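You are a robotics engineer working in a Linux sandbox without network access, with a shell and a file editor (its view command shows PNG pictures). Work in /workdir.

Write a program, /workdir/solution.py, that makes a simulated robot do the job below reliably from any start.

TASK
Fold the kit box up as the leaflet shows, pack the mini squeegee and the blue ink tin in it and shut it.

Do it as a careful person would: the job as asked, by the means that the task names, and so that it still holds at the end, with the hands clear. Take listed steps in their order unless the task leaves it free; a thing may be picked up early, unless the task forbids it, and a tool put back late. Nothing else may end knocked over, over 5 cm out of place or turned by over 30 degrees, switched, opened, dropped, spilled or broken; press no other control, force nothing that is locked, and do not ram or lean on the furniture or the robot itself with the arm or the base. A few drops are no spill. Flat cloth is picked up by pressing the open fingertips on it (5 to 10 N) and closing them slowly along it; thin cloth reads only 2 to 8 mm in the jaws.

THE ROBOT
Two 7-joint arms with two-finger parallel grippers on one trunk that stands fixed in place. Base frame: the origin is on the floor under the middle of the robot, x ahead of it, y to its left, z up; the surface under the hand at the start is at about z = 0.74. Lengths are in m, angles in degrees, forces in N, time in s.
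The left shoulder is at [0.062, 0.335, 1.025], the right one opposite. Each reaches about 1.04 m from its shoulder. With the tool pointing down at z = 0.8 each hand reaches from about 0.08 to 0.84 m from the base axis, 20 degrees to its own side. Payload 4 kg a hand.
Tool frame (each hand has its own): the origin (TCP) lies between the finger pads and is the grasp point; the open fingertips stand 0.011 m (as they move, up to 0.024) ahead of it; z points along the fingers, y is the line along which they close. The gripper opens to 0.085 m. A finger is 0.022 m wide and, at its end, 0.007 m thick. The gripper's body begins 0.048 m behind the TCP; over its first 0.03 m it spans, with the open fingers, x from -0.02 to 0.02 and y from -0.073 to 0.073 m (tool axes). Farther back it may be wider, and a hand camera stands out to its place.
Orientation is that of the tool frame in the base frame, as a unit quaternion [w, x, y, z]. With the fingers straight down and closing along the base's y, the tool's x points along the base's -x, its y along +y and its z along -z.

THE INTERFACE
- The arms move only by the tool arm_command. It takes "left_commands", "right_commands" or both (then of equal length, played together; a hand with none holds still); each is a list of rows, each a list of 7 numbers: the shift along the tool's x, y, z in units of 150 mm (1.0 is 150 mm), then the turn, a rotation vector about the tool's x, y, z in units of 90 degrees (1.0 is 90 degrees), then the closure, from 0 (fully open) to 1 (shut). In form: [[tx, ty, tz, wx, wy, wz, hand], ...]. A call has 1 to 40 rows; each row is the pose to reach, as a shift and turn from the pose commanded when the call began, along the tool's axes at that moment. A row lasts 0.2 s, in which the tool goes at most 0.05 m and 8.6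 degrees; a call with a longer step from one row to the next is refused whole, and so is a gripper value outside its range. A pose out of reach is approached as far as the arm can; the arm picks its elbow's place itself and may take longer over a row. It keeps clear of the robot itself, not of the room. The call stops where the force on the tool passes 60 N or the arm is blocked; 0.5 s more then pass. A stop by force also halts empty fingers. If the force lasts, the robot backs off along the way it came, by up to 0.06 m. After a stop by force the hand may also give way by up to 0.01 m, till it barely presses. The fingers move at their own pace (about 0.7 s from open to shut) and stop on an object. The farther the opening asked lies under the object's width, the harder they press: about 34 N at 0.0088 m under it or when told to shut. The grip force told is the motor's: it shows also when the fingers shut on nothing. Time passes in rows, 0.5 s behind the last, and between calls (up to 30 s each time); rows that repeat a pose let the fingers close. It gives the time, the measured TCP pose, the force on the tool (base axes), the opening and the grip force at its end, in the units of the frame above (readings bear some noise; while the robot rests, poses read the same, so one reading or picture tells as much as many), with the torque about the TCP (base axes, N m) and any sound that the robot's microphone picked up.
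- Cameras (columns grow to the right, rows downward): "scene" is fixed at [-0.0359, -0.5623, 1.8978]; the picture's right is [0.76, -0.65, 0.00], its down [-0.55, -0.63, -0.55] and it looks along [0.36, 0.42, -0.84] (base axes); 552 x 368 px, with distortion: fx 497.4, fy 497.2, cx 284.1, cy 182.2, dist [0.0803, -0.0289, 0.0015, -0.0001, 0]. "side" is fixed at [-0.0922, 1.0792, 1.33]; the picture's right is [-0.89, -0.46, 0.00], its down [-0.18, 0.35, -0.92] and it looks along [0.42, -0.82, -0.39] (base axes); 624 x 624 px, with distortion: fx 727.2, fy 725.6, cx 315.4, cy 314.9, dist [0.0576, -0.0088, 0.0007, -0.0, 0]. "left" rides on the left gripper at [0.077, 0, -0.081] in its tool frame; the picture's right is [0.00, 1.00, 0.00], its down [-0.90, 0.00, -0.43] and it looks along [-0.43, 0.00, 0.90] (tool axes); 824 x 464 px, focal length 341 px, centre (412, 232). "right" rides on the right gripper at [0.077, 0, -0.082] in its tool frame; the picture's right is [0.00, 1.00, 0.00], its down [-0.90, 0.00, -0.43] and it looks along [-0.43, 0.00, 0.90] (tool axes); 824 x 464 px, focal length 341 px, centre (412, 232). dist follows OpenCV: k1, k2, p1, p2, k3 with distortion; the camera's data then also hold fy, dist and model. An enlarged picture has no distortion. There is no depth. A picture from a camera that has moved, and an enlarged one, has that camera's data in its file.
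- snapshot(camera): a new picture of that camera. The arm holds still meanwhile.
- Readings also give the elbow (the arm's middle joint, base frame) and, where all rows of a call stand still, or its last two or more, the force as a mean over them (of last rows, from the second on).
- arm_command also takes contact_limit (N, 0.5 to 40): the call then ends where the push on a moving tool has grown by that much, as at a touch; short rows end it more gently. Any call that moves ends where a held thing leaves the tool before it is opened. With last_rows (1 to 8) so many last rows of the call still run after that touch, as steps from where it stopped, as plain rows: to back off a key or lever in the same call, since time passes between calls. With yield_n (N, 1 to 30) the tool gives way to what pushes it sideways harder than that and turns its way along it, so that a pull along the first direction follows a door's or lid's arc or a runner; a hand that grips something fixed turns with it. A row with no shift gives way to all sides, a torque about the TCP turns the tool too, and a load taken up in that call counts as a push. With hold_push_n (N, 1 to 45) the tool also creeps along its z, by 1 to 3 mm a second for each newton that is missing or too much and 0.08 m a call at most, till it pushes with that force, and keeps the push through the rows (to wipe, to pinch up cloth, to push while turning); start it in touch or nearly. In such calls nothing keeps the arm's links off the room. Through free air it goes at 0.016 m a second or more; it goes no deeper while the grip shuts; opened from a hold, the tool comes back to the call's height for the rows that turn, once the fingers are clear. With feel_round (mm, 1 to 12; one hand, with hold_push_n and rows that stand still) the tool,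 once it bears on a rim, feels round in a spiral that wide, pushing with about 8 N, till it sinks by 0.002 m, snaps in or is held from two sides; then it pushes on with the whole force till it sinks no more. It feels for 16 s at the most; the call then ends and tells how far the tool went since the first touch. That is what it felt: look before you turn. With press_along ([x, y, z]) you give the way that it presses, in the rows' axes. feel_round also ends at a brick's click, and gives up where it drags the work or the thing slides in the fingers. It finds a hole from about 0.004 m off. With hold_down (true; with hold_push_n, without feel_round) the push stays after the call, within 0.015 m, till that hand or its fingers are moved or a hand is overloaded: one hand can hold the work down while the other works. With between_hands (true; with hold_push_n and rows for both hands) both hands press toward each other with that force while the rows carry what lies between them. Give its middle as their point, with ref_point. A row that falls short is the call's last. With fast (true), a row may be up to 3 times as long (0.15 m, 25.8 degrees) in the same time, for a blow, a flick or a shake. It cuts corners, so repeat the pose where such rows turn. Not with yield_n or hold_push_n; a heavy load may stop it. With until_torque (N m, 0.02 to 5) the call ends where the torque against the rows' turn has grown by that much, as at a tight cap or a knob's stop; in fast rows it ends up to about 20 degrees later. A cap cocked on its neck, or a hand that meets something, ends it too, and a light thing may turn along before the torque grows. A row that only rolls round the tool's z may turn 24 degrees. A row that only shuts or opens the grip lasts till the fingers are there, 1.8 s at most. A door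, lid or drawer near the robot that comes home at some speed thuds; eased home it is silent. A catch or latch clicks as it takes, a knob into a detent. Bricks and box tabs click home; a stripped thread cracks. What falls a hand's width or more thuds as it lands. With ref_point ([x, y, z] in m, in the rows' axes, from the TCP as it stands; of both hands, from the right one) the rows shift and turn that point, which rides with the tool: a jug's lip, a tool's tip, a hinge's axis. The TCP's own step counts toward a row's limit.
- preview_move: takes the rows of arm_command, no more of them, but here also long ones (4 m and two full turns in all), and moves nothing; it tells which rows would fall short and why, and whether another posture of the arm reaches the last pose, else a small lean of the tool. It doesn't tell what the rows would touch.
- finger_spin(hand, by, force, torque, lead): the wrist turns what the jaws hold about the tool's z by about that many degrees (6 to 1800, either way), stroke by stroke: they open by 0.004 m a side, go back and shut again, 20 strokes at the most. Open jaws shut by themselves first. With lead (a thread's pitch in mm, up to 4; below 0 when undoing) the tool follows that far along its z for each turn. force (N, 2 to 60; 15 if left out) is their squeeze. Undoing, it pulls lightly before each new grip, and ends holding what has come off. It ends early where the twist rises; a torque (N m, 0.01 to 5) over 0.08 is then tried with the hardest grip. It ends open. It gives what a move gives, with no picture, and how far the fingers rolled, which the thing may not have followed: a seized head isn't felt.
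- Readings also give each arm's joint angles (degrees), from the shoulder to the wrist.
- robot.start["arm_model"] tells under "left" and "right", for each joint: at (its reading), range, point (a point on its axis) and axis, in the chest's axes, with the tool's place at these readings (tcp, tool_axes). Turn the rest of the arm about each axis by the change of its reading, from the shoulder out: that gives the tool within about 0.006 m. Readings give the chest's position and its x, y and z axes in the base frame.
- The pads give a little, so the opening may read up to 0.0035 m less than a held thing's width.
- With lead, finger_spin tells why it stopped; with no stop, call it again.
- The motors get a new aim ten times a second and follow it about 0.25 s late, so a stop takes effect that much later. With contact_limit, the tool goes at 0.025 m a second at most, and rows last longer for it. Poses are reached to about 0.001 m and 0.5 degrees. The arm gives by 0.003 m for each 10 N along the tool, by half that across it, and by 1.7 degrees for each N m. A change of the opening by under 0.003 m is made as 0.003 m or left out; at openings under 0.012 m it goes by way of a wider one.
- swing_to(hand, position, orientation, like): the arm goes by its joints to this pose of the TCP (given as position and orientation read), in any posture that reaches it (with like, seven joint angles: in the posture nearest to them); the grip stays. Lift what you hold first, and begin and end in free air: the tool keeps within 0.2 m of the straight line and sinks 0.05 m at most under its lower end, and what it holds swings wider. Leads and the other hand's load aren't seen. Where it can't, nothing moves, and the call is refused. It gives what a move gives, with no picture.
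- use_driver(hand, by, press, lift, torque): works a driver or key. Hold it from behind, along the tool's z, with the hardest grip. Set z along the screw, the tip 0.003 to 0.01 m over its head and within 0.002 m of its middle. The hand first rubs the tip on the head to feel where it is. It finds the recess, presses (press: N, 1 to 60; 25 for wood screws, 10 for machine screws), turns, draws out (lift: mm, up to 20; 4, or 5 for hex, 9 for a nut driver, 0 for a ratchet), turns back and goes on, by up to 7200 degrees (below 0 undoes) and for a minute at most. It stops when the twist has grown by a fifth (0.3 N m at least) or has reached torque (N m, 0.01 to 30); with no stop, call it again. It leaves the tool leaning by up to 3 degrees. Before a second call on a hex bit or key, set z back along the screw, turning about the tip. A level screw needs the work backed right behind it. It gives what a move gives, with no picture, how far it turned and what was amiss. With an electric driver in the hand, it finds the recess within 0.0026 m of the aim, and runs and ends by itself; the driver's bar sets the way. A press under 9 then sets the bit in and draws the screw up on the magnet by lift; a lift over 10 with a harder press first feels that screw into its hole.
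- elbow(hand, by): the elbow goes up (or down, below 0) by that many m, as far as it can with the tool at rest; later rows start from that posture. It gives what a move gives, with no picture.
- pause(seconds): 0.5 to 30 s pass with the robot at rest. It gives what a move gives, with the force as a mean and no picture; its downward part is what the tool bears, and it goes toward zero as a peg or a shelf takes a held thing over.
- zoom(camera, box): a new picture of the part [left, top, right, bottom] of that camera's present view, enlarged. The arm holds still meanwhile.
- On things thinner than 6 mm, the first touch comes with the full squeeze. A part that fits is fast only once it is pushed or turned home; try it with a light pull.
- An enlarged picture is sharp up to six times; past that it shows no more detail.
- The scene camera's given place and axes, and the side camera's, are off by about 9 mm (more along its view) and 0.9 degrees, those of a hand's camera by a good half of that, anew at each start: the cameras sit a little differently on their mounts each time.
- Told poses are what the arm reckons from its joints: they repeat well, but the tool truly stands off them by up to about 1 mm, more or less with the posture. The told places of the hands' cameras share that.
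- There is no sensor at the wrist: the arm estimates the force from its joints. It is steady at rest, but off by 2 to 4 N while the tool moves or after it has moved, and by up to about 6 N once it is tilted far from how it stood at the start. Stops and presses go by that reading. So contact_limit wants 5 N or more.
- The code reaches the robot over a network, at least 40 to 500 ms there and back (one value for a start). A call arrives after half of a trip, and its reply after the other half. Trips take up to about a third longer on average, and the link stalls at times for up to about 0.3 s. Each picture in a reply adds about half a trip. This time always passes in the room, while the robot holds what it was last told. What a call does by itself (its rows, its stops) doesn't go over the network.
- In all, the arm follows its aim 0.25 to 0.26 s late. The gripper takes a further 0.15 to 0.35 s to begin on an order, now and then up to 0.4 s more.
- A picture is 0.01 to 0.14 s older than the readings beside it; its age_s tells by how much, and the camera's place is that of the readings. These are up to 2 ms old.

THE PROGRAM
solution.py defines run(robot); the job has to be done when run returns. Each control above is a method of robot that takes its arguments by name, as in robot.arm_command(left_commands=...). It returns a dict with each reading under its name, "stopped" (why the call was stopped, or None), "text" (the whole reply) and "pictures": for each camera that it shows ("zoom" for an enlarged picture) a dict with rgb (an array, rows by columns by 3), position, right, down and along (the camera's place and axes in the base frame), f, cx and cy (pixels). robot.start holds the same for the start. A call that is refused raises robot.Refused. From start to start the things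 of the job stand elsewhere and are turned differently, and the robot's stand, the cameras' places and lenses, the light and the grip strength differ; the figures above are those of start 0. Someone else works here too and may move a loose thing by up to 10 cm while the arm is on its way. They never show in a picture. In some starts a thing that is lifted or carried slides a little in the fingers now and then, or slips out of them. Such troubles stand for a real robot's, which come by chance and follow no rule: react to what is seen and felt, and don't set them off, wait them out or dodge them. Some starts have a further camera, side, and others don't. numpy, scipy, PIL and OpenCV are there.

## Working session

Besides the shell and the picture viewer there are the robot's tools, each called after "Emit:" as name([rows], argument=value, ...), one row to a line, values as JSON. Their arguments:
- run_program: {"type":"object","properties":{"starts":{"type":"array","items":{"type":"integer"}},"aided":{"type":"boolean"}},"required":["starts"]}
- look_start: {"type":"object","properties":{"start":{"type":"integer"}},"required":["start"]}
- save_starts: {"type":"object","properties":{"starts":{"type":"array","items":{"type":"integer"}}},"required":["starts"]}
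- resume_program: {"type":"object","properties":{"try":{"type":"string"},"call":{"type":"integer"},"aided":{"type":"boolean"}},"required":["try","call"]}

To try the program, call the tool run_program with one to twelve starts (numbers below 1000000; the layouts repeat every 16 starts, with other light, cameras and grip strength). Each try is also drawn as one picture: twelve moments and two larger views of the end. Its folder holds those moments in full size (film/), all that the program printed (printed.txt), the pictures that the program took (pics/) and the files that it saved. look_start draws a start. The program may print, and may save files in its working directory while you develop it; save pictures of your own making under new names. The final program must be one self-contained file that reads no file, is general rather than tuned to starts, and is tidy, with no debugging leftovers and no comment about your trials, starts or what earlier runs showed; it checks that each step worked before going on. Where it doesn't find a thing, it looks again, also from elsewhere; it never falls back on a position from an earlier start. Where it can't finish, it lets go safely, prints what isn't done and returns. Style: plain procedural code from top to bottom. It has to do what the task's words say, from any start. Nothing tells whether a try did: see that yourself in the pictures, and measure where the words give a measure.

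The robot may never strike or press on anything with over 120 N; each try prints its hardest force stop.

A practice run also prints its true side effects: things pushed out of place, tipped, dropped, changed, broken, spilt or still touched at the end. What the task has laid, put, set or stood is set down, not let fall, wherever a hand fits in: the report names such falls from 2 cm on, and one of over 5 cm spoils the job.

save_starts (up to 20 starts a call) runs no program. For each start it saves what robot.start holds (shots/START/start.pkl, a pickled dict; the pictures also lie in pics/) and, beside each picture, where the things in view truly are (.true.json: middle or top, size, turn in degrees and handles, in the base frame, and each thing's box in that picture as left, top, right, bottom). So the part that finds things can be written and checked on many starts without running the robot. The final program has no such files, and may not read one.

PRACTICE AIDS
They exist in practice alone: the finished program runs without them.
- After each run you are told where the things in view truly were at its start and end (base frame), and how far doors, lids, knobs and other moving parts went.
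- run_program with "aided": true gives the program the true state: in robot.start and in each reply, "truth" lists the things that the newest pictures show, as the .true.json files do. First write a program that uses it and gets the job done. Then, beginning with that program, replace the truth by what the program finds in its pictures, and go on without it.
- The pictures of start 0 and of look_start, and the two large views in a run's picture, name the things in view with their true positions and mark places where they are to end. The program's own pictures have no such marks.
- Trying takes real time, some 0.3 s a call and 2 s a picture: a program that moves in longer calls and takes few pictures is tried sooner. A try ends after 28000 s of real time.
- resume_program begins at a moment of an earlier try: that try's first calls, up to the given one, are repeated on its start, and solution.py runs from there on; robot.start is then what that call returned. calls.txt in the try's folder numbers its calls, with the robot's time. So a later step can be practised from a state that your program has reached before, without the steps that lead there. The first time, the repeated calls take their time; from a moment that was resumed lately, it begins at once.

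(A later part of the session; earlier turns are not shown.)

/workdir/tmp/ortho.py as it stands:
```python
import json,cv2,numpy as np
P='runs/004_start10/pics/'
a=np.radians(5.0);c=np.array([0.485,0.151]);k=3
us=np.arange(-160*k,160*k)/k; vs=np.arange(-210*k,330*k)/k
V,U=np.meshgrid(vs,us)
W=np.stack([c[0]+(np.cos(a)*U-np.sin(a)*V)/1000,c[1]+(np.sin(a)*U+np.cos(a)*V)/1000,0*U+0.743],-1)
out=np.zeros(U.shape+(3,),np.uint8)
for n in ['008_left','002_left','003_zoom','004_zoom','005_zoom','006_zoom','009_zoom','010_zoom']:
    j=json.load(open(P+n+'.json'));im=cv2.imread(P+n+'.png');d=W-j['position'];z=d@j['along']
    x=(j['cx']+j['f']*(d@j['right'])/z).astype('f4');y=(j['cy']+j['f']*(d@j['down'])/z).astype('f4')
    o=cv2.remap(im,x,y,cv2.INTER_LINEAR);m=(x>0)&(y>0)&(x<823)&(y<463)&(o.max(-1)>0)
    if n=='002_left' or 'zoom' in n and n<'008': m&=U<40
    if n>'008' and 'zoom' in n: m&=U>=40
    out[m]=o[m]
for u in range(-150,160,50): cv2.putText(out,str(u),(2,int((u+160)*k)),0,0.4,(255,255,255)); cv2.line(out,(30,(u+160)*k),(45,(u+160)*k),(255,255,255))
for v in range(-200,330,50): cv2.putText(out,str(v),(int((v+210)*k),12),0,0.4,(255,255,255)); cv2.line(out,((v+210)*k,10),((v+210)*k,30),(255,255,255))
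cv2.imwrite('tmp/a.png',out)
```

```bash
cd /workdir && cat mont.py && cat ortho.py && cat fake.py && ls runs/028_start0 runs/028_start0/pics && ls shots/0 shots/0/pics
```

```text
import sys,glob,cv2,numpy as np
run=sorted(glob.glob('runs/%03d_*'%int(sys.argv[1])))[0]
pat=sys.argv[2] if len(sys.argv)>2 else 'zoom'
cols=int(sys.argv[3]) if len(sys.argv)>3 else 3
fs=[f for f in sorted(glob.glob(run+'/pics/*.png')) if any(p in f.split('/')[-1] for p in pat.split(',')) and not f.split('/')[-1].startswith('000')] if pat!='film' else sorted(glob.glob(run+'/film/*.png'))
if len(sys.argv)>4: fs=eval('fs['+sys.argv[4]+']')
W=1500//cols; ims=[]
for f in fs:
    im=cv2.imread(f); H=int(W*im.shape[0]/im.shape[1]); im=cv2.resize(im,(W,H),interpolation=cv2.INTER_AREA)
    cv2.putText(im,f.split('/')[-1][:-4],(3,14),0,0.5,(0,255,255),1); ims.append(im)
rows=[]
for i in range(0,len(ims),cols):
    r=ims[i:i+cols]; H=max(x.shape[0] for x in r)
    r=[np.vstack([x,np.zeros((H-x.shape[0],W,3),np.uint8)]) for x in r]+[np.zeros((H,W,3),np.uint8)]*(cols-len(r))
    rows.append(np.hstack(r))
cv2.imwrite('tmp/a.png',np.vstack(rows)); print(len(fs))
import json,pickle,numpy as np,cv2,sys
def proj(c,P):
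    d=P-np.array(c['position']); z=d@np.array(c['along']); x=d@np.array(c['right'])/z; y=d@np.array(c['down'])/z
    k=c.get('dist',[0]*5); r=x*x+y*y; g=1+k[0]*r+k[1]*r*r
    return c['cx']+c['f']*(x*g+2*k[2]*x*y+k[3]*(r+2*x*x)), c['cy']+c.get('fy',c['f'])*(y*g+k[2]*(r+2*y*y)+2*k[3]*x*y), z
ims=[]
for n in range(16):
    st=pickle.load(open(f'shots/{n}/start.pkl','rb')); c=st['pictures']['scene']
    X,Y=np.meshgrid(np.arange(0.95,0.15,-0.003),np.arange(0.72,-0.46,-0.003),indexing='ij')
    x,y,z=proj(c,np.stack([X,Y,0*X+0.74],-1))
    im=cv2.remap(c['rgb'][...,::-1].copy(),x.astype('f4'),y.astype('f4'),cv2.INTER_LINEAR)
    for xx in (0.3,0.5,0.7): cv2.line(im,(0,int((0.95-xx)/0.003)),(12,int((0.95-xx)/0.003)),(0,255,255),1); cv2.line(im,(380,int((0.95-xx)/0.003)),(394,int((0.95-xx)/0.003)),(0,255,255),1)
    cv2.putText(im,str(n),(3,14),0,0.5,(0,255,255),1); ims.append(im)
cv2.imwrite('tmp/a.png',np.vstack([np.hstack(ims[i:i+4]) for i in range(0,16,4)]))
print(st['arm_model']['left']['range'],st['arm_model']['right']['range'],c.keys())
"""Offline stand-in: kinematics only. usage: fake.py START [x y yaw]"""
import sys,pickle,json,runpy,os,numpy as np
from scipy.spatial.transform import Rotation as Rot
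from scipy.spatial import cKDTree
def fk(m,q):
    R=np.eye(3);t=np.zeros(3);ax=[];pt=[]
    for i in range(7):
        a=R@np.array(m['axis'][i]);p=R@np.array(m['point'][i])+t;ax.append(a);pt.append(p)
        Ri=Rot.from_rotvec(a/np.linalg.norm(a)*np.radians(q[i]-m['at'][i])).as_matrix();R=Ri@R;t=Ri@(t-p)+p
    T=R@np.array(m['tcp'])+t;A=R@np.array(m['tool_axes']).T
    J=np.array([np.r_[np.cross(a,T-p),a*0.3] for a,p in zip(ax,pt)]).T
    return T+[0,0,1.025],A,J,np.array(pt)+[0,0,1.025]
def ik(m,q,p,R):
    lo,hi=np.array(m['range']).T
    for it in range(14):
        T,A,J,pt=fk(m,q);e=np.r_[p-T,0.3*Rot.from_matrix(R@A.T).as_rotvec()]
        if it>1 and np.abs(e).max()<2e-4: break
        Ji=J.T@np.linalg.inv(J@J.T+1e-4*np.eye(6))
        pull=-np.sign(q-(lo+hi)/2)*np.clip(25-np.minimum(q-lo,hi-q),0,25)*0.15
        q=np.clip(q+np.clip(np.degrees(Ji@e),-10,10)+(np.eye(7)-Ji@J)@pull*(it<4),lo,hi)
    return q,np.linalg.norm(e),pt
def boxpts(x,y,z,d=9):
    g=[np.linspace(a,b,max(2,int(abs(b-a)/d)+1)) for a,b in (x,y,z)]
    return np.array(np.meshgrid(*g)).reshape(3,-1).T
def cyl(r,z0,z1): return np.array([(r*np.cos(a),r*np.sin(a),z) for a in np.arange(0,6.28,0.25) for z in np.arange(z0,z1,10)])
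FIX=np.vstack([cyl(42,-170,-78),cyl(46,-300,-170),cyl(58,-360,-260),boxpts((-18,18),(-40,40),(-80,-50)),boxpts((68,104),(-15,15),(-125,-86)),boxpts((40,70),(-8,8),(-135,-115)),boxpts((-55,-37),(-15,15),(-128,-85)),boxpts((40,86),(-47,47),(-190,-158))])
def hand(w):
    tz=23.5-56.8+np.sqrt(57**2-(w/2-5)**2);o=[FIX]
    for s in (-1,1):
        o+=[boxpts((-11,11),(s*w/2,s*(w/2+6.5)),(tz-40,tz),5),boxpts((-7.5,7.5),(s*(w/2+6.5),s*(w/2+13.5)),(tz-44,tz-7),5),boxpts((-15,15),(s*w/2,s*(w/2+33)),(tz-56,tz-46))]
        for k in np.linspace(0,1,6): y=(w/2+33)*(1-k)+(66+w/10)*k; z=(tz-50)*(1-k)+(-70-w/3.2)*k; o.append(boxpts((-18,18),(s*10,s*y),(z,z)))
    return np.vstack(o)/1000
class Robot:
    class Refused(Exception): pass
    def __init__(s,n):
        s.n=n;s.start=pickle.load(open(f'/workdir/shots/{n}/start.pkl','rb'));s.m=s.start['arm_model'];s.t=0;s.calls=0
        s.q={h:np.array(s.m[h]['at']) for h in s.m};s.p={};s.w={h:85. for h in s.m};s.pt={}
        for h in s.m:
            T,A,_,s.pt[h]=fk(s.m[h],s.q[h]);q=s.start[h+'_orientation'];s.p[h]=(np.array(s.start[h+'_position']),Rot.from_quat(np.roll(q,-1)).as_matrix())
        s.truth=[t for c in ('scene','left','right','side') for t in json.load(open(f'/workdir/shots/{n}/pics/000_{c}.true.json'))['things']]
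    def reply(s,stopped=None,text=''):
        s.calls+=1;r=dict(t=round(s.t,1),stopped=stopped,text='t: 0'+text,pictures={},truth=s.truth)
        for h in s.m: r.update({h+'_position':list(s.p[h][0]),h+'_orientation':list(np.roll(Rot.from_matrix(s.p[h][1]).as_quat(),1)),h+'_contact_force':[0,0,0],h+'_gripper_width':s.w[h]/1000,h+'_gripper_force':0,h+'_joint angles':list(s.q[h])})
        return r
    def arm_command(s,left_commands=None,right_commands=None,**kw):
        cm={h:np.array(c) for h,c in (('left',left_commands),('right',right_commands)) if c is not None};p0=dict(s.p);stop=None;worst={};gap=9;low=9
        assert len({len(c) for c in cm.values()})==1
        for i in range(len(next(iter(cm.values())))):
            assert i<40
            for h,c in cm.items():
                p=p0[h][0]+p0[h][1]@c[i,:3]*0.15;R=p0[h][1]@Rot.from_rotvec(c[i,3:6]*np.pi/2).as_matrix()
                assert np.linalg.norm(p-s.p[h][0])<=0.05 and np.degrees(Rot.from_matrix(s.p[h][1].T@R).magnitude())<=8.6 and 0<=c[i,6]<=1,'row'
                s.p[h]=(p,R);s.w[h]=85*(1-c[i,6]);s.q[h],e,s.pt[h]=ik(s.m[h],s.q[h],p,R)
                if e>0.002: worst[h]=max(worst.get(h,(0,)),(round(e*1000),list(np.round(s.q[h]).astype(int).tolist())))
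            H={h:hand(s.w[h])@s.p[h][1].T+s.p[h][0] for h in s.m}
            gap=min(gap,cKDTree(H['left']).query(H['right'],distance_upper_bound=0.05)[0].min());s.t+=0.2
            z=min(H[h][:,2].min() for h in cm);low=min(low,z)
            if 'contact_limit' in kw and z<0.7405: stop='touch';break
        s.t+=0.5
        if worst or gap<0.02: print(f'   FAKE call {s.calls+1} t={s.t:.0f}',worst,'gap %.0f'%(gap*1000))
        return s.reply(stop)
    def snapshot(s,camera): s.calls+=1;return dict(pictures={camera:s.start['pictures'][camera]},truth=s.truth,text='')
    def zoom(s,camera,box): s.calls+=1;return dict(pictures={'zoom':s.start['pictures'][camera]},truth=s.truth,text='')
    def pause(s,seconds): s.t+=seconds;return s.reply()
if __name__=='__main__':
    os.chdir('/workdir/tmp');r=Robot(int(sys.argv[1]));runpy.run_path('/workdir/solution.py')['run'](r);print('FAKE done',r.calls,round(r.t))
runs/028_start0:
calls.txt
film
film.png
log.txt
pics
printed.txt
solution.py
views.pkl

runs/028_start0/pics:
000_left.json
000_left.png
000_right.json
000_right.png
000_scene.json
000_scene.png
000_side.json
000_side.png
001_scene.json
001_scene.png
003_left.json
003_left.png
004_right.json
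004_right.png
007_left.json
007_left.png
008_right.json
008_right.png
010_left.json
010_left.png
011_right.json
011_right.png
shots/0:
pics
start.pkl

shots/0/pics:
000_left.json
000_left.png
000_left.true.json
000_right.json
000_right.png
000_right.true.json
000_scene.json
000_scene.png
000_scene.true.json
000_side.json
000_side.png
000_side.true.json
```

```bash
cd /workdir && python3 - <<'E'
import pickle,numpy as np,cv2
from PIL import Image
ims=[]
for s in (0,11,17):
    out,c,B,t=pickle.load(open(f'runs/028_start{s}/views.pkl','rb'))
    print(s,len(out),c,[ (k,type(v).__name__) for k,v in out[0][1].items()])
    ims.append(np.hstack([out[0][1]['rgb'],out[1][1]['rgb']]))
Image.fromarray(np.vstack(ims)).save('tmp/a.png')
print(t.keys()); 
for k,v in t.items():
    if 'kit box' not in k or k=='kit box': print(k,v)
E
```

```text
0 6 [533.0369152   29.48066896 740.        ] [('position', 'ndarray'), ('right', 'ndarray'), ('down', 'ndarray'), ('along', 'ndarray'), ('f', 'float'), ('cx', 'float'), ('cy', 'float'), ('age_s', 'float'), ('rgb', 'ndarray')]
11 6 [436.42314966 177.10241993 740.        ] [('position', 'ndarray'), ('right', 'ndarray'), ('down', 'ndarray'), ('along', 'ndarray'), ('f', 'float'), ('cx', 'float'), ('cy', 'float'), ('age_s', 'float'), ('rgb', 'ndarray')]
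17 6 [472.84781387 141.25481743 740.        ] [('position', 'ndarray'), ('right', 'ndarray'), ('down', 'ndarray'), ('along', 'ndarray'), ('f', 'float'), ('cx', 'float'), ('cy', 'float'), ('age_s', 'float'), ('rgb', 'ndarray')]
dict_keys(['kit box', 'mini squeegee', 'kit box inside', 'blue ink tin', 'kit box front wall', 'kit box left side', 'kit box left front ear', 'kit box wall top', 'kit box inner wall', 'kit box lid flap', 'kit box back wall', 'box leaflet', 'kit box left back ear', 'kit box right side', 'kit box right front ear', 'kit box lid'])
kit box {'name': 'kit box', 'centre': [0.473, 0.141, 0.741], 'size': [0.173, 0.143, 0.003], 'yaw': -177.0, 'tilt': 0, 'foot_top_z': [0.74, 0.743]}
mini squeegee {'name': 'mini squeegee', 'centre': [0.422, -0.268, 0.748], 'size': [0.09, 0.042, 0.016], 'yaw': -22.0, 'tilt': 0, 'foot_top_z': [0.74, 0.756]}
blue ink tin {'name': 'blue ink tin', 'centre': [0.354, -0.185, 0.748], 'size': [0.052, 0.052, 0.017], 'yaw': 89.0, 'tilt': 0, 'foot_top_z': [0.74, 0.757]}
box leaflet {'name': 'box leaflet', 'centre': [0.727, 0.074, 0.873], 'size': [0.42, 0.193, 0.265], 'yaw': -89.0, 'tilt': 0, 'foot_top_z': [0.74, 1.005]}
```

View /workdir/tmp/a.png

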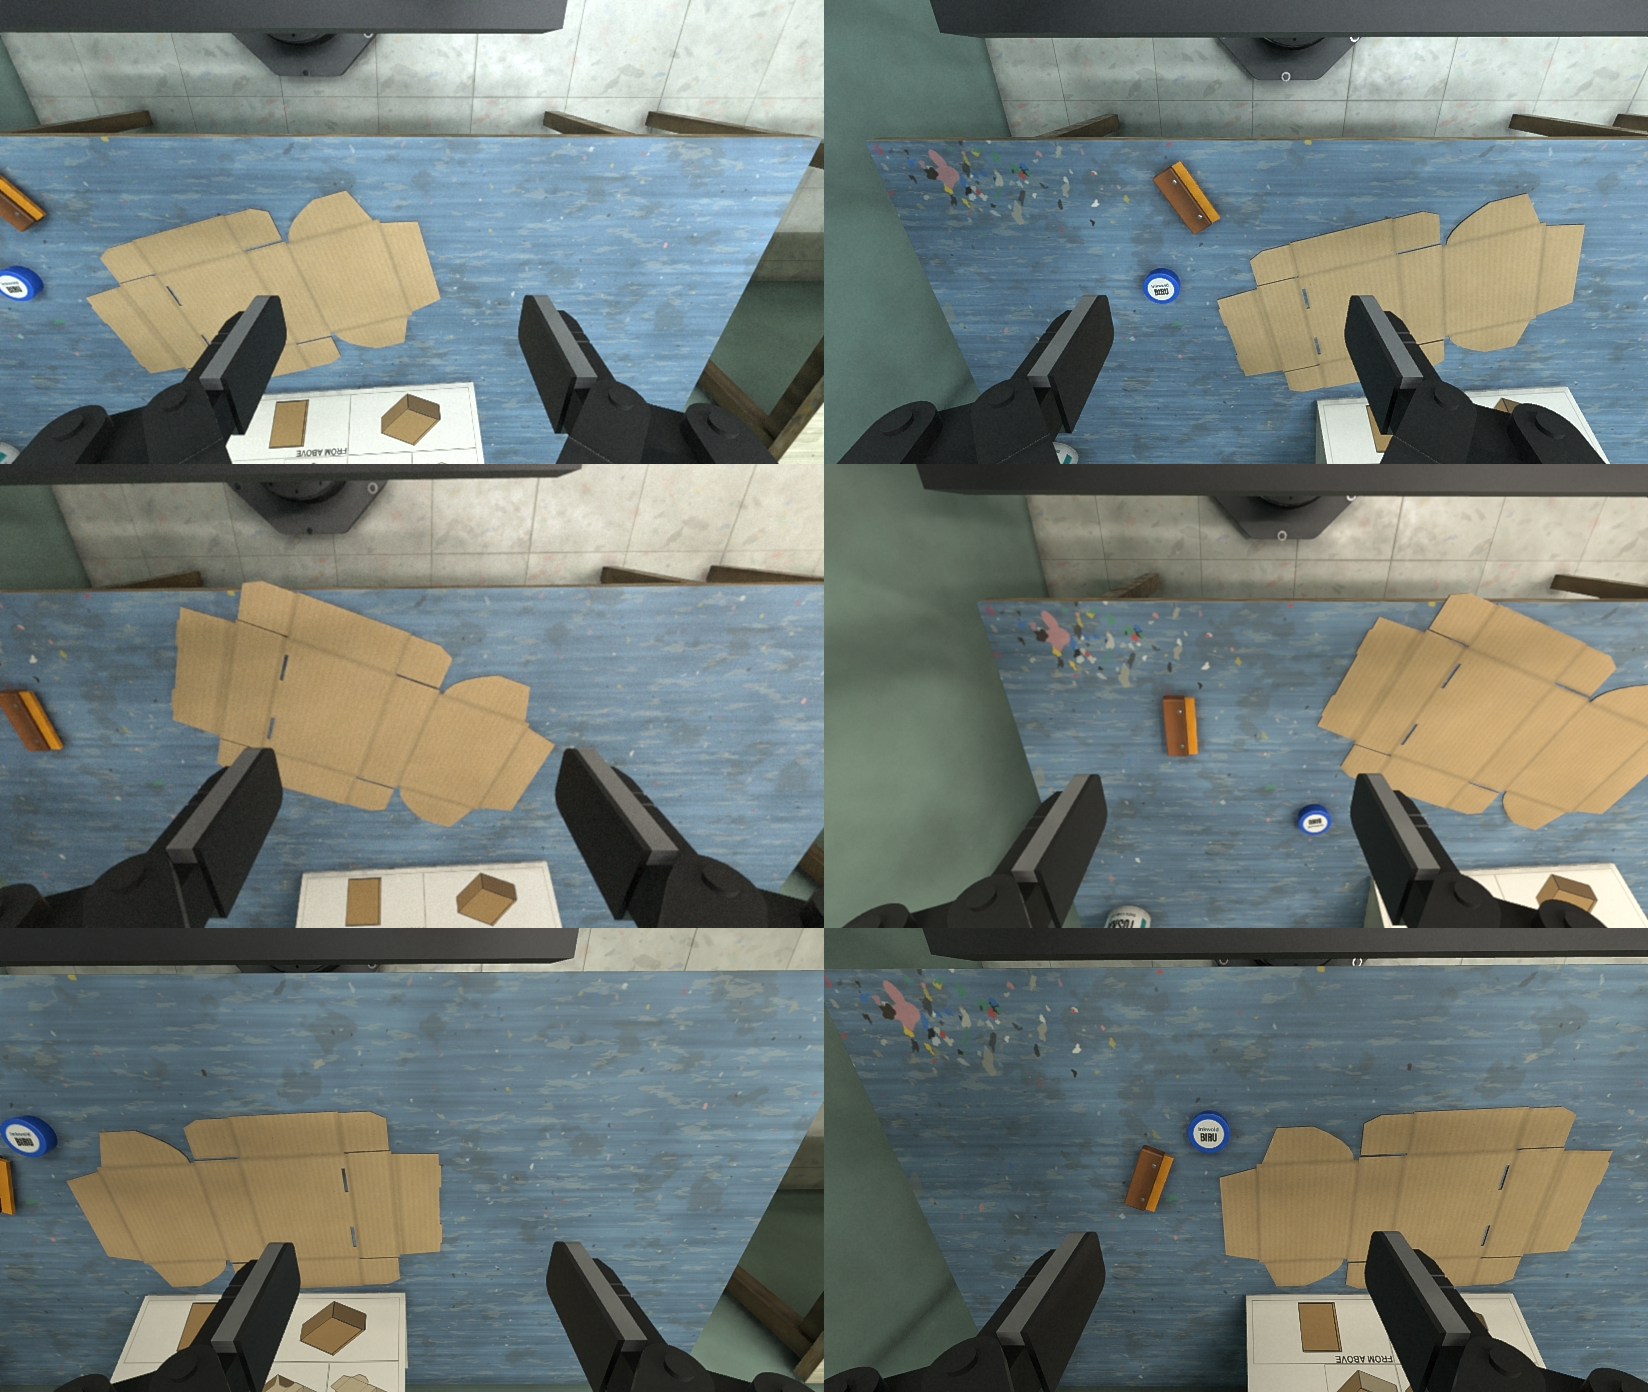

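```bash
cd /workdir && python3 - <<'E'
import pickle,numpy as np,cv2
from PIL import Image
ims=[]
for s in (0,11):
    out,c,B,t=pickle.load(open(f'runs/028_start{s}/views.pkl','rb'))
    for k in (2,4):
        ims.append(np.hstack([out[k][1]['rgb'],out[k+1][1]['rgb']]))
im=np.vstack(ims)
Image.fromarray(im).resize((im.shape[1]*3//4,im.shape[0]*3//4)).save('tmp/a.png')
E
cat runs/028_start0/pics/003_left.json | head -c 900; echo; cat runs/028_start0/pics/000_scene.json | head -c 900; python3 -c "
import pickle
st=pickle.load(open('/workdir/shots/0/start.pkl','rb')); print(st.keys()); print(st['text'][:1500])"
```

```text
{"position": [0.203, 0.2997, 1.1517], "right": [-0.0013, 1.0, -0.0003], "down": [0.9023, 0.0012, 0.431], "along": [0.431, 0.0003, -0.9023], "f": 340.7, "cx": 412.0, "cy": 232.0, "age_s": 0.04}
{"position": [-0.0359, -0.5623, 1.8978], "right": [0.7576, -0.6527, 0.0], "down": [-0.5453, -0.6331, -0.5494], "along": [0.3586, 0.4162, -0.8356], "f": 497.4, "cx": 284.1, "cy": 182.2, "fy": 497.2, "dist": [0.0803, -0.0289, 0.0015, -0.0001, 0], "model": "radial", "age_s": 0.038}dict_keys(['stopped', 'text', 't', 'left_position', 'left_orientation', 'left_contact_force', 'left_ft_torque', 'left_gripper_width', 'left_gripper_force', 'left_joint angles', 'left_elbow', 'right_position', 'right_orientation', 'right_contact_force', 'right_ft_torque', 'right_gripper_width', 'right_gripper_force', 'right_joint angles', 'right_elbow', 'chest position', 'chest axes', 'pictures', 'arm_model'])
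t: 0.0
left_position: [0.4506, 0.0903, 1.0748]
left_orientation: [0.0, 0.0, 1.0, -0.001]
left_contact_force: [0.0, 0.0, 0.0]
left_ft_torque: [0.0, 0.0, 0.0]
left_gripper_width: 0.0851
left_gripper_force: 0.1
left_joint angles: [16.7, 22.0, -22.5, 75.5, 8.3, 84.0, 141.3]
left_elbow: [0.21, 0.291, 1.416]
right_position: [0.4647, -0.2818, 1.0323]
right_orientation: [0.0, 0.0, 1.0, 0.0]
right_contact_force: [0.0, 0.0, 0.0]
right_ft_torque: [0.0, 0.0, 0.0]
right_gripper_width: 0.0851
right_gripper_force: 0.0
right_joint angles: [-41.1, 37.8, -83.7, 90.5, 37.7, 85.7, 135.8]
right_elbow: [0.2431, -0.5052, 1.361]
chest position: [0.0001, -0.0001, 1.0249]
chest axes: [[1.0, 0.0004, 0.0], [-0.0004, 1.0, 0.0], [0.0, 0.0, 1.0]]
```

View /workdir/tmp/a.png

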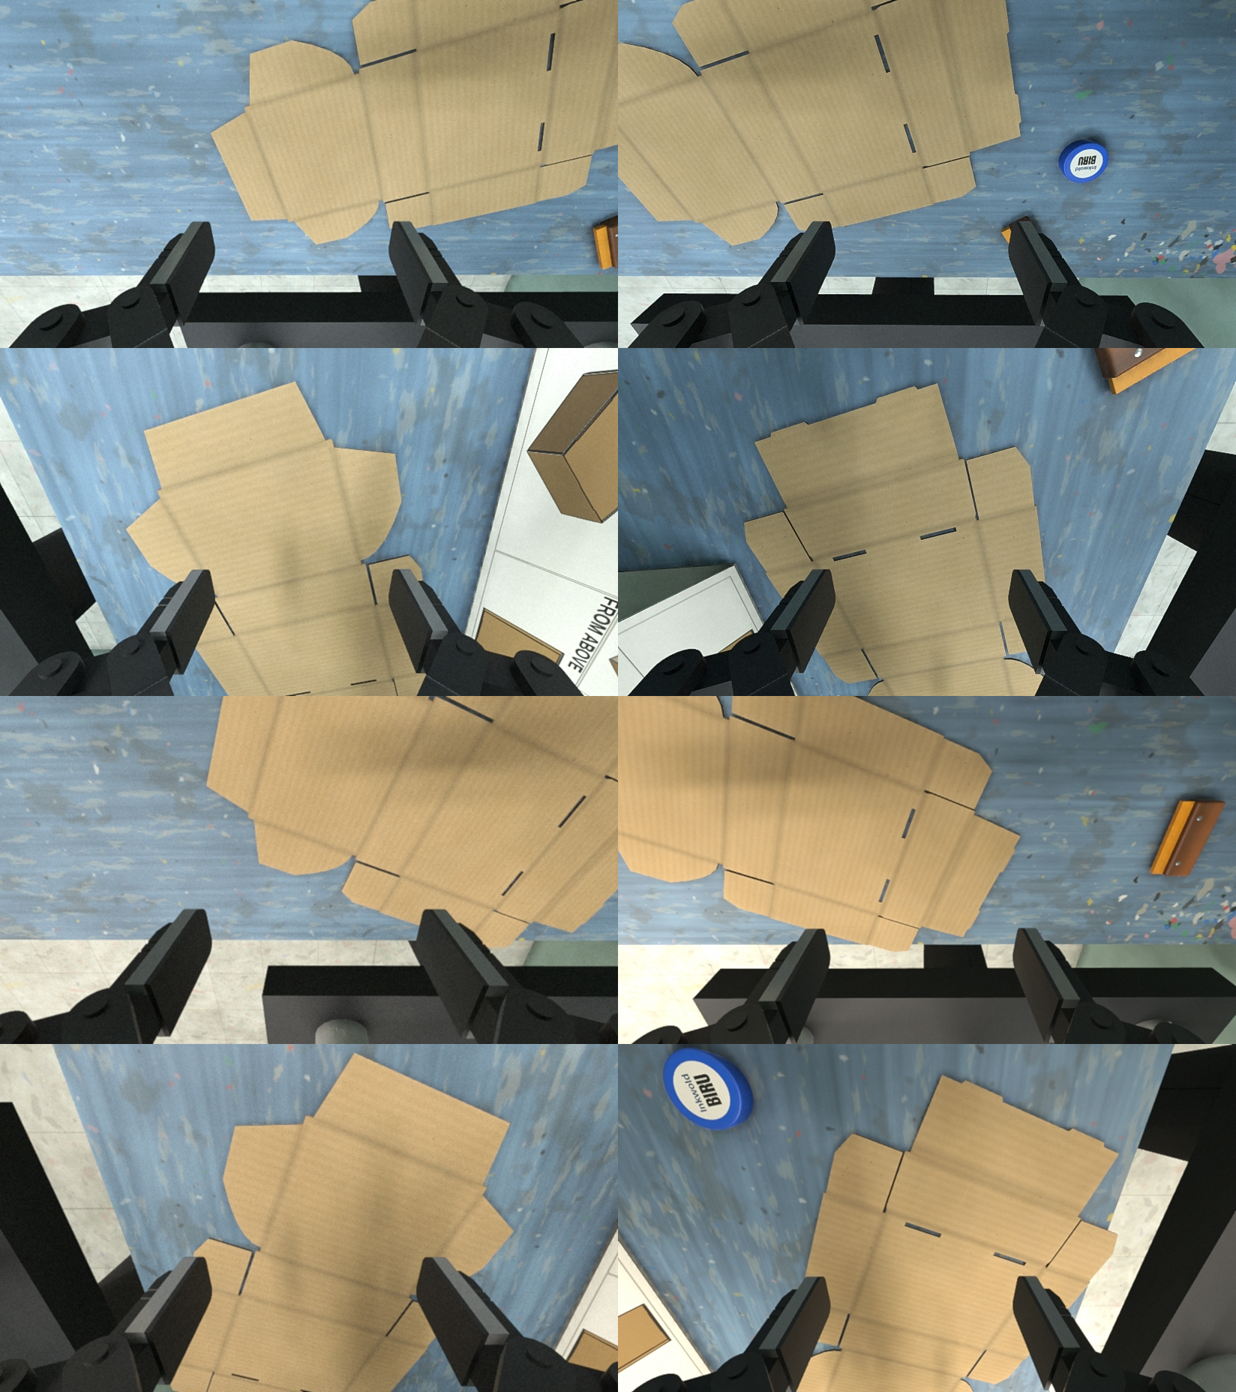

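```bash
cd /workdir && cat > lay.py <<'E'
import json,numpy as np
L={}
for n in range(16):
    t={}
    for c in ('scene','left','right','side'):
        try:
            for x in json.load(open(f'shots/{n}/pics/000_{c}.true.json'))['things']: t[x['name']]=x
        except FileNotFoundError: pass
    L[n]=t
if __name__=='__main__':
    for n,t in L.items():
        b=t['kit box'];s=t['mini squeegee'];i=t['blue ink tin'];l=t['box leaflet']
        print(n,b['centre'][:2],b['yaw'],'sq',s['centre'][:2],s['yaw'],'tin',i['centre'][:2],'leaf',l['centre'][:2],l['yaw'],[ (k,v['centre'][:2]) for k,v in t.items() if 'kit' not in k and k not in('mini squeegee','blue ink tin','box leaflet')])
E
python3 lay.py; python3 ortho.py >/dev/null
```

```text
Traceback (most recent call last):
  File "/workdir/lay.py", line 12, in <module>
    b=t['kit box'];s=t['mini squeegee'];i=t['blue ink tin'];l=t['box leaflet']
                                                              ~^^^^^^^^^^^^^^^
KeyError: 'box leaflet'
```

View /workdir/tmp/a.png

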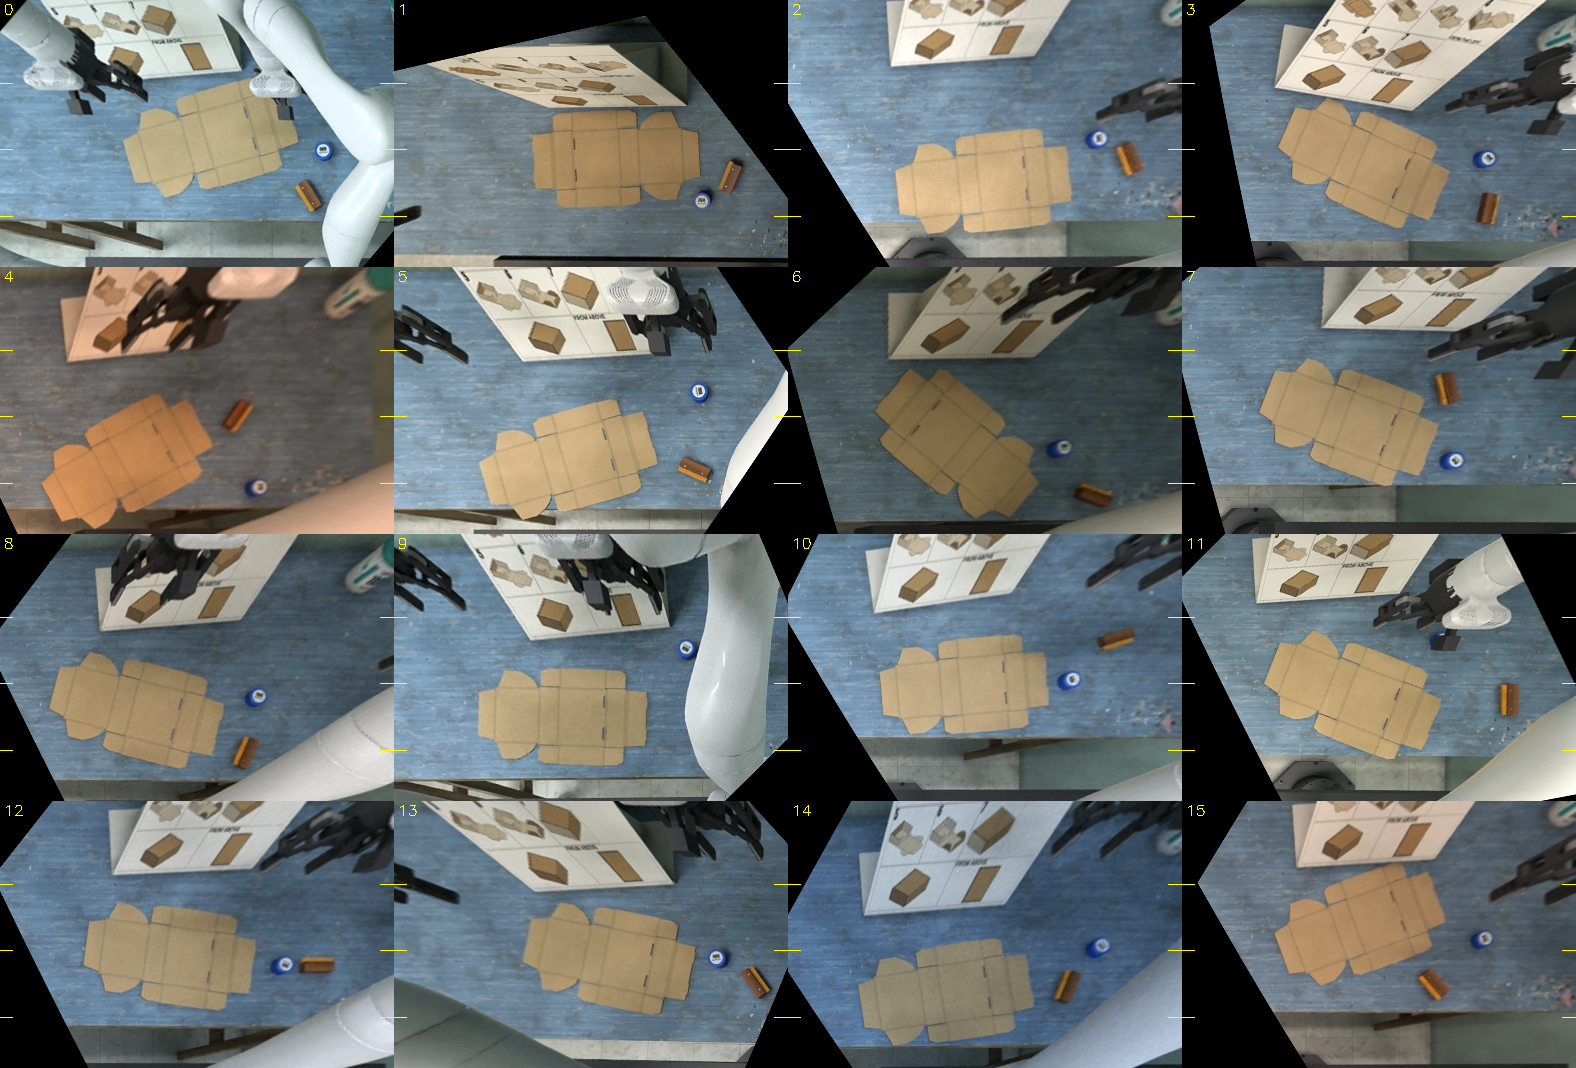

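```bash
cd /workdir && sed -i "s/l=t\['box leaflet'\]/l=t.get('box leaflet',{'centre':[0,0],'yaw':0})/" lay.py && python3 lay.py; cat runs/022_start12/solution.py | tail -40; ls runs | tr '\n' ' '
```

```text
0 [0.533, 0.029] 16.0 sq [0.346, -0.211] 32.0 tin [0.478, -0.256] leaf [0, 0] 0 []
1 [0.473, 0.141] -177.0 sq [0.422, -0.268] -22.0 tin [0.354, -0.185] leaf [0.727, 0.074] -89.0 []
2 [0.395, 0.1] 6.0 sq [0.452, -0.26] 22.0 tin [0.511, -0.167] leaf [0, 0] 0 []
3 [0.439, 0.116] -24.0 sq [0.322, -0.205] 167.0 tin [0.471, -0.19] leaf [0.745, 0.218] -99.0 []
4 [0.39, 0.287] 28.0 sq [0.497, 0.011] 145.0 tin [0.28, -0.041] leaf [0.786, 0.313] -84.0 [('lid', [0.83, -0.3])]
5 [0.383, 0.127] 16.0 sq [0.338, -0.191] 66.0 tin [0.565, -0.206] leaf [0.768, 0.11] -86.0 []
6 [0.435, 0.26] 140.0 sq [0.245, -0.172] -110.0 tin [0.381, -0.071] leaf [0.744, 0.209] -90.0 []
7 [0.442, 0.199] -20.0 sq [0.554, -0.023] 13.0 tin [0.343, -0.042] leaf [0, 0] 0 []
8 [0.424, 0.262] -15.0 sq [0.305, -0.001] -24.0 tin [0.47, -0.033] leaf [0, 0] 0 []
9 [0.406, 0.149] -2.0 sq [0.358, -0.235] -66.0 tin [0.601, -0.171] leaf [0.751, 0.099] -85.0 []
10 [0.485, 0.151] 5.0 sq [0.617, -0.245] 107.0 tin [0.493, -0.103] leaf [0, 0] 0 []
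11 [0.436, 0.177] -21.0 sq [0.441, -0.22] 0.0 tin [0.613, -0.02] leaf [0.834, 0.316] -86.0 []
12 [0.476, 0.139] -8.0 sq [0.454, -0.241] -89.0 tin [0.452, -0.135] leaf [0, 0] 0 []
13 [0.462, 0.041] -11.0 sq [0.402, -0.348] -143.0 tin [0.47, -0.236] leaf [0, 0] 0 [('lid', [0.83, -0.5]), ('empty teal ink tub', [0.83, -0.5])]
14 [0.389, 0.216] 8.0 sq [0.394, -0.076] -23.0 tin [0.508, -0.169] leaf [0.73, 0.311] -87.0 []
15 [0.607, 0.122] 20.0 sq [0.403, -0.041] 41.0 tin [0.539, -0.19] leaf [0, 0] 0 []
    F,K=S['F'],S['K']; az=0 if S['B'][0,0]>0 else 180
    sy=np.sign(aim(az)[:,1]@Dn(0,1,0))
    A=lambda p,tilt,w,dy=0: pose(p,aim(az,0,-tilt),w,sy*(w/2+dy))
    travel({F:A((0,-150,95),30,85,6.5)},130)
    move({F:[A(chain(t1,t3,30,1.5),30,85,np.interp(t3,[140,170],[6.5,0])) for t1,t3 in ((50,75),(62,95),(72,115),(80,135),(85,155),(88,170),(89,180))]},step=7)
    print('   over',Fb(F)); look('over',K,'scene')
    def pinch(t3,tilt,extra=0):
        p=chain(90,t3,30,1.5); p[1]=-64.9+30*sn(t3-90)-1.5*cs(t3-90); p[2]=59.8+30*cs(t3-90)+1.5*sn(t3-90)
        return A(p,tilt,(p[1]+73.1)/cs(tilt)+extra)
    move({F:[pinch(180,30,e) for e in (35,30,25,20,15,10,5,0,0,0)]},step=7)
    print('   pinch',Fb(F),S['r'][F+'_gripper_width']); look('pinch',K,'scene')
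    for seq in (((190,29),(200,27),(210,25),(220,22),(230,19),(240,15)),((248,11),(255,6),(262,3)),((270,0),)):
        move({F:[pinch(t3,tilt) for t3,tilt in seq for _ in (0,1)]},step=4,turn=3)
        print('   roll',Fb(F),S['r'][F+'_gripper_width'],S['r'][F+'_gripper_force']); look('roll',K,'scene')
    p,R,g=pinch(270,0)
    move({F:[(p,R,1)]*4})
    print('   squeeze',Fb(F),S['r'][F+'_gripper_width'],S['r'][F+'_gripper_force']); look('squeeze',K,'scene')
    move({F:[(p,R,0.5)]})
    move({F:[(p+[0,0,70],R,0.5)]})
    look('open',K,'scene','side')
def run(robot):
    begin(robot)
    look('start','left','scene')
    F,K=S['F'],S['K']
    R=aim(0,0,0)
    move({F:[(meas(F)[0],R,1-18/85)]*2})
    move({F:[pose((45,-68.3,22),R,18)]},step=10)
    move({F:[pose((45,-68.3,22),R,8)]*3})
    print(where(F,10),Fb(F),S['r'][F+'_gripper_width'],S['r'][F+'_gripper_force']); look('pinch',K,'scene')
    RK=aim(180,-10,35)
    travel({K:pose((-40,-66,80),RK,0)},100)
    for z in (62,57,52,47,42,37):
        move({K:[pose((-40,-66,z),RK,0)]},step=3,soft=True)
        print(z,where(K,0),Fb(K),S['r'][F+'_gripper_width'],S['r'][F+'_gripper_force']); look('down',K,'scene')
        if S['truth']['kit box wall top']['now']>86: break
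    move({K:[pose((-40,-50,120),RK,0)]})
    p=meas(F)[0]
    move({F:[(p,R,0.6)]})
    move({F:[(p+[0,0,70],R,0.6)]})
    look('open',K,'scene','side')
002_start11 003_start11 004_start10 005_start10 006_start12 007_start12 008_start12 009_start12 010_start12 011_start12 012_start12 013_start12 014_start12 015_start12 016_start12 017_start12 018_start12 019_start12 020_start12 021_start12 022_start12 023_start12 024_start12 025_start12 026_start12 027_start12 028_start0 028_start11 028_start17 028_start4 028_start6 
```

```bash
cd /workdir && python3 - <<'E'
import pickle,numpy as np,cv2
from PIL import Image
def project(c,p):
    d=p-c['position']*1000; z=d@c['along']
    return np.stack([c['cx']+c['f']*(d@c['right'])/z,c['cy']+c['f']*(d@c['down'])/z],-1)
for s in (0,4,6,11,17):
  try: out,c,B,t=pickle.load(open(f'runs/028_start{s}/views.pkl','rb'))
  except Exception as e: print(s,'none'); continue
  for h,pic,_ in out:
    im=cv2.GaussianBlur(pic['rgb'].astype('f4'),(0,0),1)+4; w=np.log(im[...,0]/im[...,2]); g=np.log(im[...,1]/np.sqrt(im[...,0]*im[...,2]))
    def samp(pts):
        q=project(pic,c+pts@B.T).round().astype(int); ok=(q[:,0]>=0)&(q[:,0]<824)&(q[:,1]>=0)&(q[:,1]<290); q=q[ok]
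        return np.percentile(w[q[:,1],q[:,0]],[10,50,90]).round(2), np.median(g[q[:,1],q[:,0]]).round(2), np.median(im[q[:,1],q[:,0]],0).round()
    a=np.array([(u,v,3) for u in range(-70,71,10) for v in range(-180,300,10)],float)
    b=np.array([(u,v,0) for u in range(-120,121,10) for v in list(range(-260,-210,5))+list(range(330,400,5))],float)
    print(s,h,'card',*samp(a),'table',*samp(b),'finger',np.median(w[420:450,120:160]).round(2),np.median(im[420:450,120:160,1]).round())
E
python3 mont.py 27 left,right,side 4
```

```text
0 left card [0.35 0.37 0.38] 0.09 [204. 185. 141.] table [-0.39 -0.37 -0.3 ] 0.05 [132. 167. 192.] finger -0.06 41.0
0 right card [0.34 0.35 0.37] 0.09 [190. 174. 133.] table [-0.4  -0.38 -0.3 ] 0.05 [126. 160. 184.] finger -0.08 40.0
0 left card [0.36 0.38 0.39] 0.09 [199. 180. 137.] table [-0.34 -0.31 -0.24] 0.04 [140. 170. 191.] finger -0.1 37.0
0 right card [0.34 0.36 0.38] 0.09 [180. 165. 125.] table [-0.44 -0.42 -0.35] 0.06 [ 91. 118. 138.] finger -0.08 35.0
0 left card [0.35 0.37 0.39] 0.08 [213. 193. 147.] table [-0.34 -0.33 -0.27] 0.04 [151. 186. 211.] finger -0.1 47.0
0 right card [0.36 0.37 0.39] 0.1 [160. 148. 111.] table [-0.46 -0.44 -0.36] 0.07 [ 80. 106. 122.] finger -0.32 22.0
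4 left card [0.48 0.5  0.51] 0.1 [162. 140.  99.] table [-0.31 -0.24  0.1 ] 0.04 [116. 137. 148.] finger -0.24 80.0
4 right card [0.48 0.5  0.51] 0.1 [182. 157. 111.] table [-0.3  -0.27  0.24] 0.06 [ 95. 115. 124.] finger 0.08 29.0
4 left card [0.48 0.5  0.52] 0.09 [166. 142. 101.] table [-0.07  0.09  0.11] 0.04 [199. 197. 181.] finger -0.28 99.0
4 right card [0.5  0.51 0.52] 0.11 [162. 141.  97.] table [-0.3  -0.29 -0.19] 0.06 [ 96. 116. 124.] finger 0.1 32.0
4 left card [0.48 0.5  0.52] 0.09 [172. 148. 105.] table [-0.15  0.09  0.11] 0.04 [206. 205. 189.] finger -0.27 104.0
4 right card [0.5  0.51 0.52] 0.11 [155. 134.  93.] table [-0.31 -0.29 -0.19] 0.06 [ 91. 110. 118.] finger 0.1 30.0
6 left card [0.53 0.54 0.55] 0.11 [164. 140.  95.] table [-0.29 -0.22  0.02] 0.07 [ 88. 106. 108.] finger 0.09 27.0
6 right card [0.56 0.58 0.6 ] 0.11 [163. 136.  92.] table [-0.23 -0.16  0.14] 0.05 [ 96. 109. 112.] finger 0.12 32.0
6 left card [0.53 0.54 0.56] 0.11 [162. 138.  94.] table [-0.27  0.1   0.15] 0.05 [140. 139. 132.] finger 0.05 19.0
6 right card [0.56 0.58 0.59] 0.11 [160. 136.  91.] table [-0.23 -0.17  0.11] 0.06 [79. 93. 96.] finger 0.16 36.0
6 left card [0.53 0.54 0.55] 0.11 [173. 148. 100.] table [-0.27  0.11  0.15] 0.05 [179. 175. 155.] finger 0.05 21.0
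6 right card [0.56 0.58 0.59] 0.11 [165. 138.  93.] table [-0.23 -0.15  0.12] 0.06 [80. 93. 96.] finger 0.16 38.0
11 left card [0.48 0.5  0.52] 0.09 [180. 153. 109.] table [-0.32 -0.26  0.08] 0.05 [ 98. 118. 126.] finger 0.07 37.0
11 right card [0.51 0.53 0.54] 0.09 [202. 170. 119.] table [-0.27 -0.24  0.14] 0.05 [114. 129. 137.] finger 0.07 48.0
11 left card [0.48 0.5  0.52] 0.09 [205. 174. 124.] table [-0.24 -0.2  -0.12] 0.03 [136. 154. 164.] finger -0.0 37.0
11 right card [0.51 0.53 0.54] 0.09 [205. 173. 121.] table [-0.27 -0.24 -0.17] 0.05 [117. 137. 148.] finger 0.09 47.0
11 left card [0.49 0.51 0.53] 0.09 [190. 162. 115.] table [-0.28 -0.22 -0.12] 0.04 [125. 148. 159.] finger 0.05 50.0
11 right card [0.51 0.53 0.54] 0.09 [201. 170. 119.] table [-0.24 -0.16  0.06] 0.05 [116. 134. 144.] finger -0.09 36.0
17 left card [0.51 0.52 0.54] 0.11 [153. 131.  91.] table [-0.31 -0.27 -0.15] 0.06 [ 94. 109. 115.] finger 0.13 183.0
17 right card [0.51 0.53 0.55] 0.11 [154. 132.  91.] table [-0.29 -0.26 -0.11] 0.06 [ 89. 104. 110.] finger 0.07 35.0
17 left card [0.51 0.53 0.54] 0.11 [152. 130.  90.] table [-0.26 -0.23 -0.14] 0.05 [108. 127. 135.] finger 0.11 191.0
17 right card [0.52 0.54 0.55] 0.11 [152. 129.  88.] table [-0.29 -0.26 -0.18] 0.06 [77. 93. 98.] finger 0.11 31.0
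17 left card [0.5  0.51 0.53] 0.11 [162. 140.  97.] table [-0.27 -0.23 -0.14] 0.05 [101. 120. 127.] finger -0.27 103.0
17 right card [0.53 0.54 0.56] 0.1 [149. 126.  87.] table [-0.29 -0.27 -0.23] 0.06 [73. 89. 96.] finger -0.05 24.0
17
```

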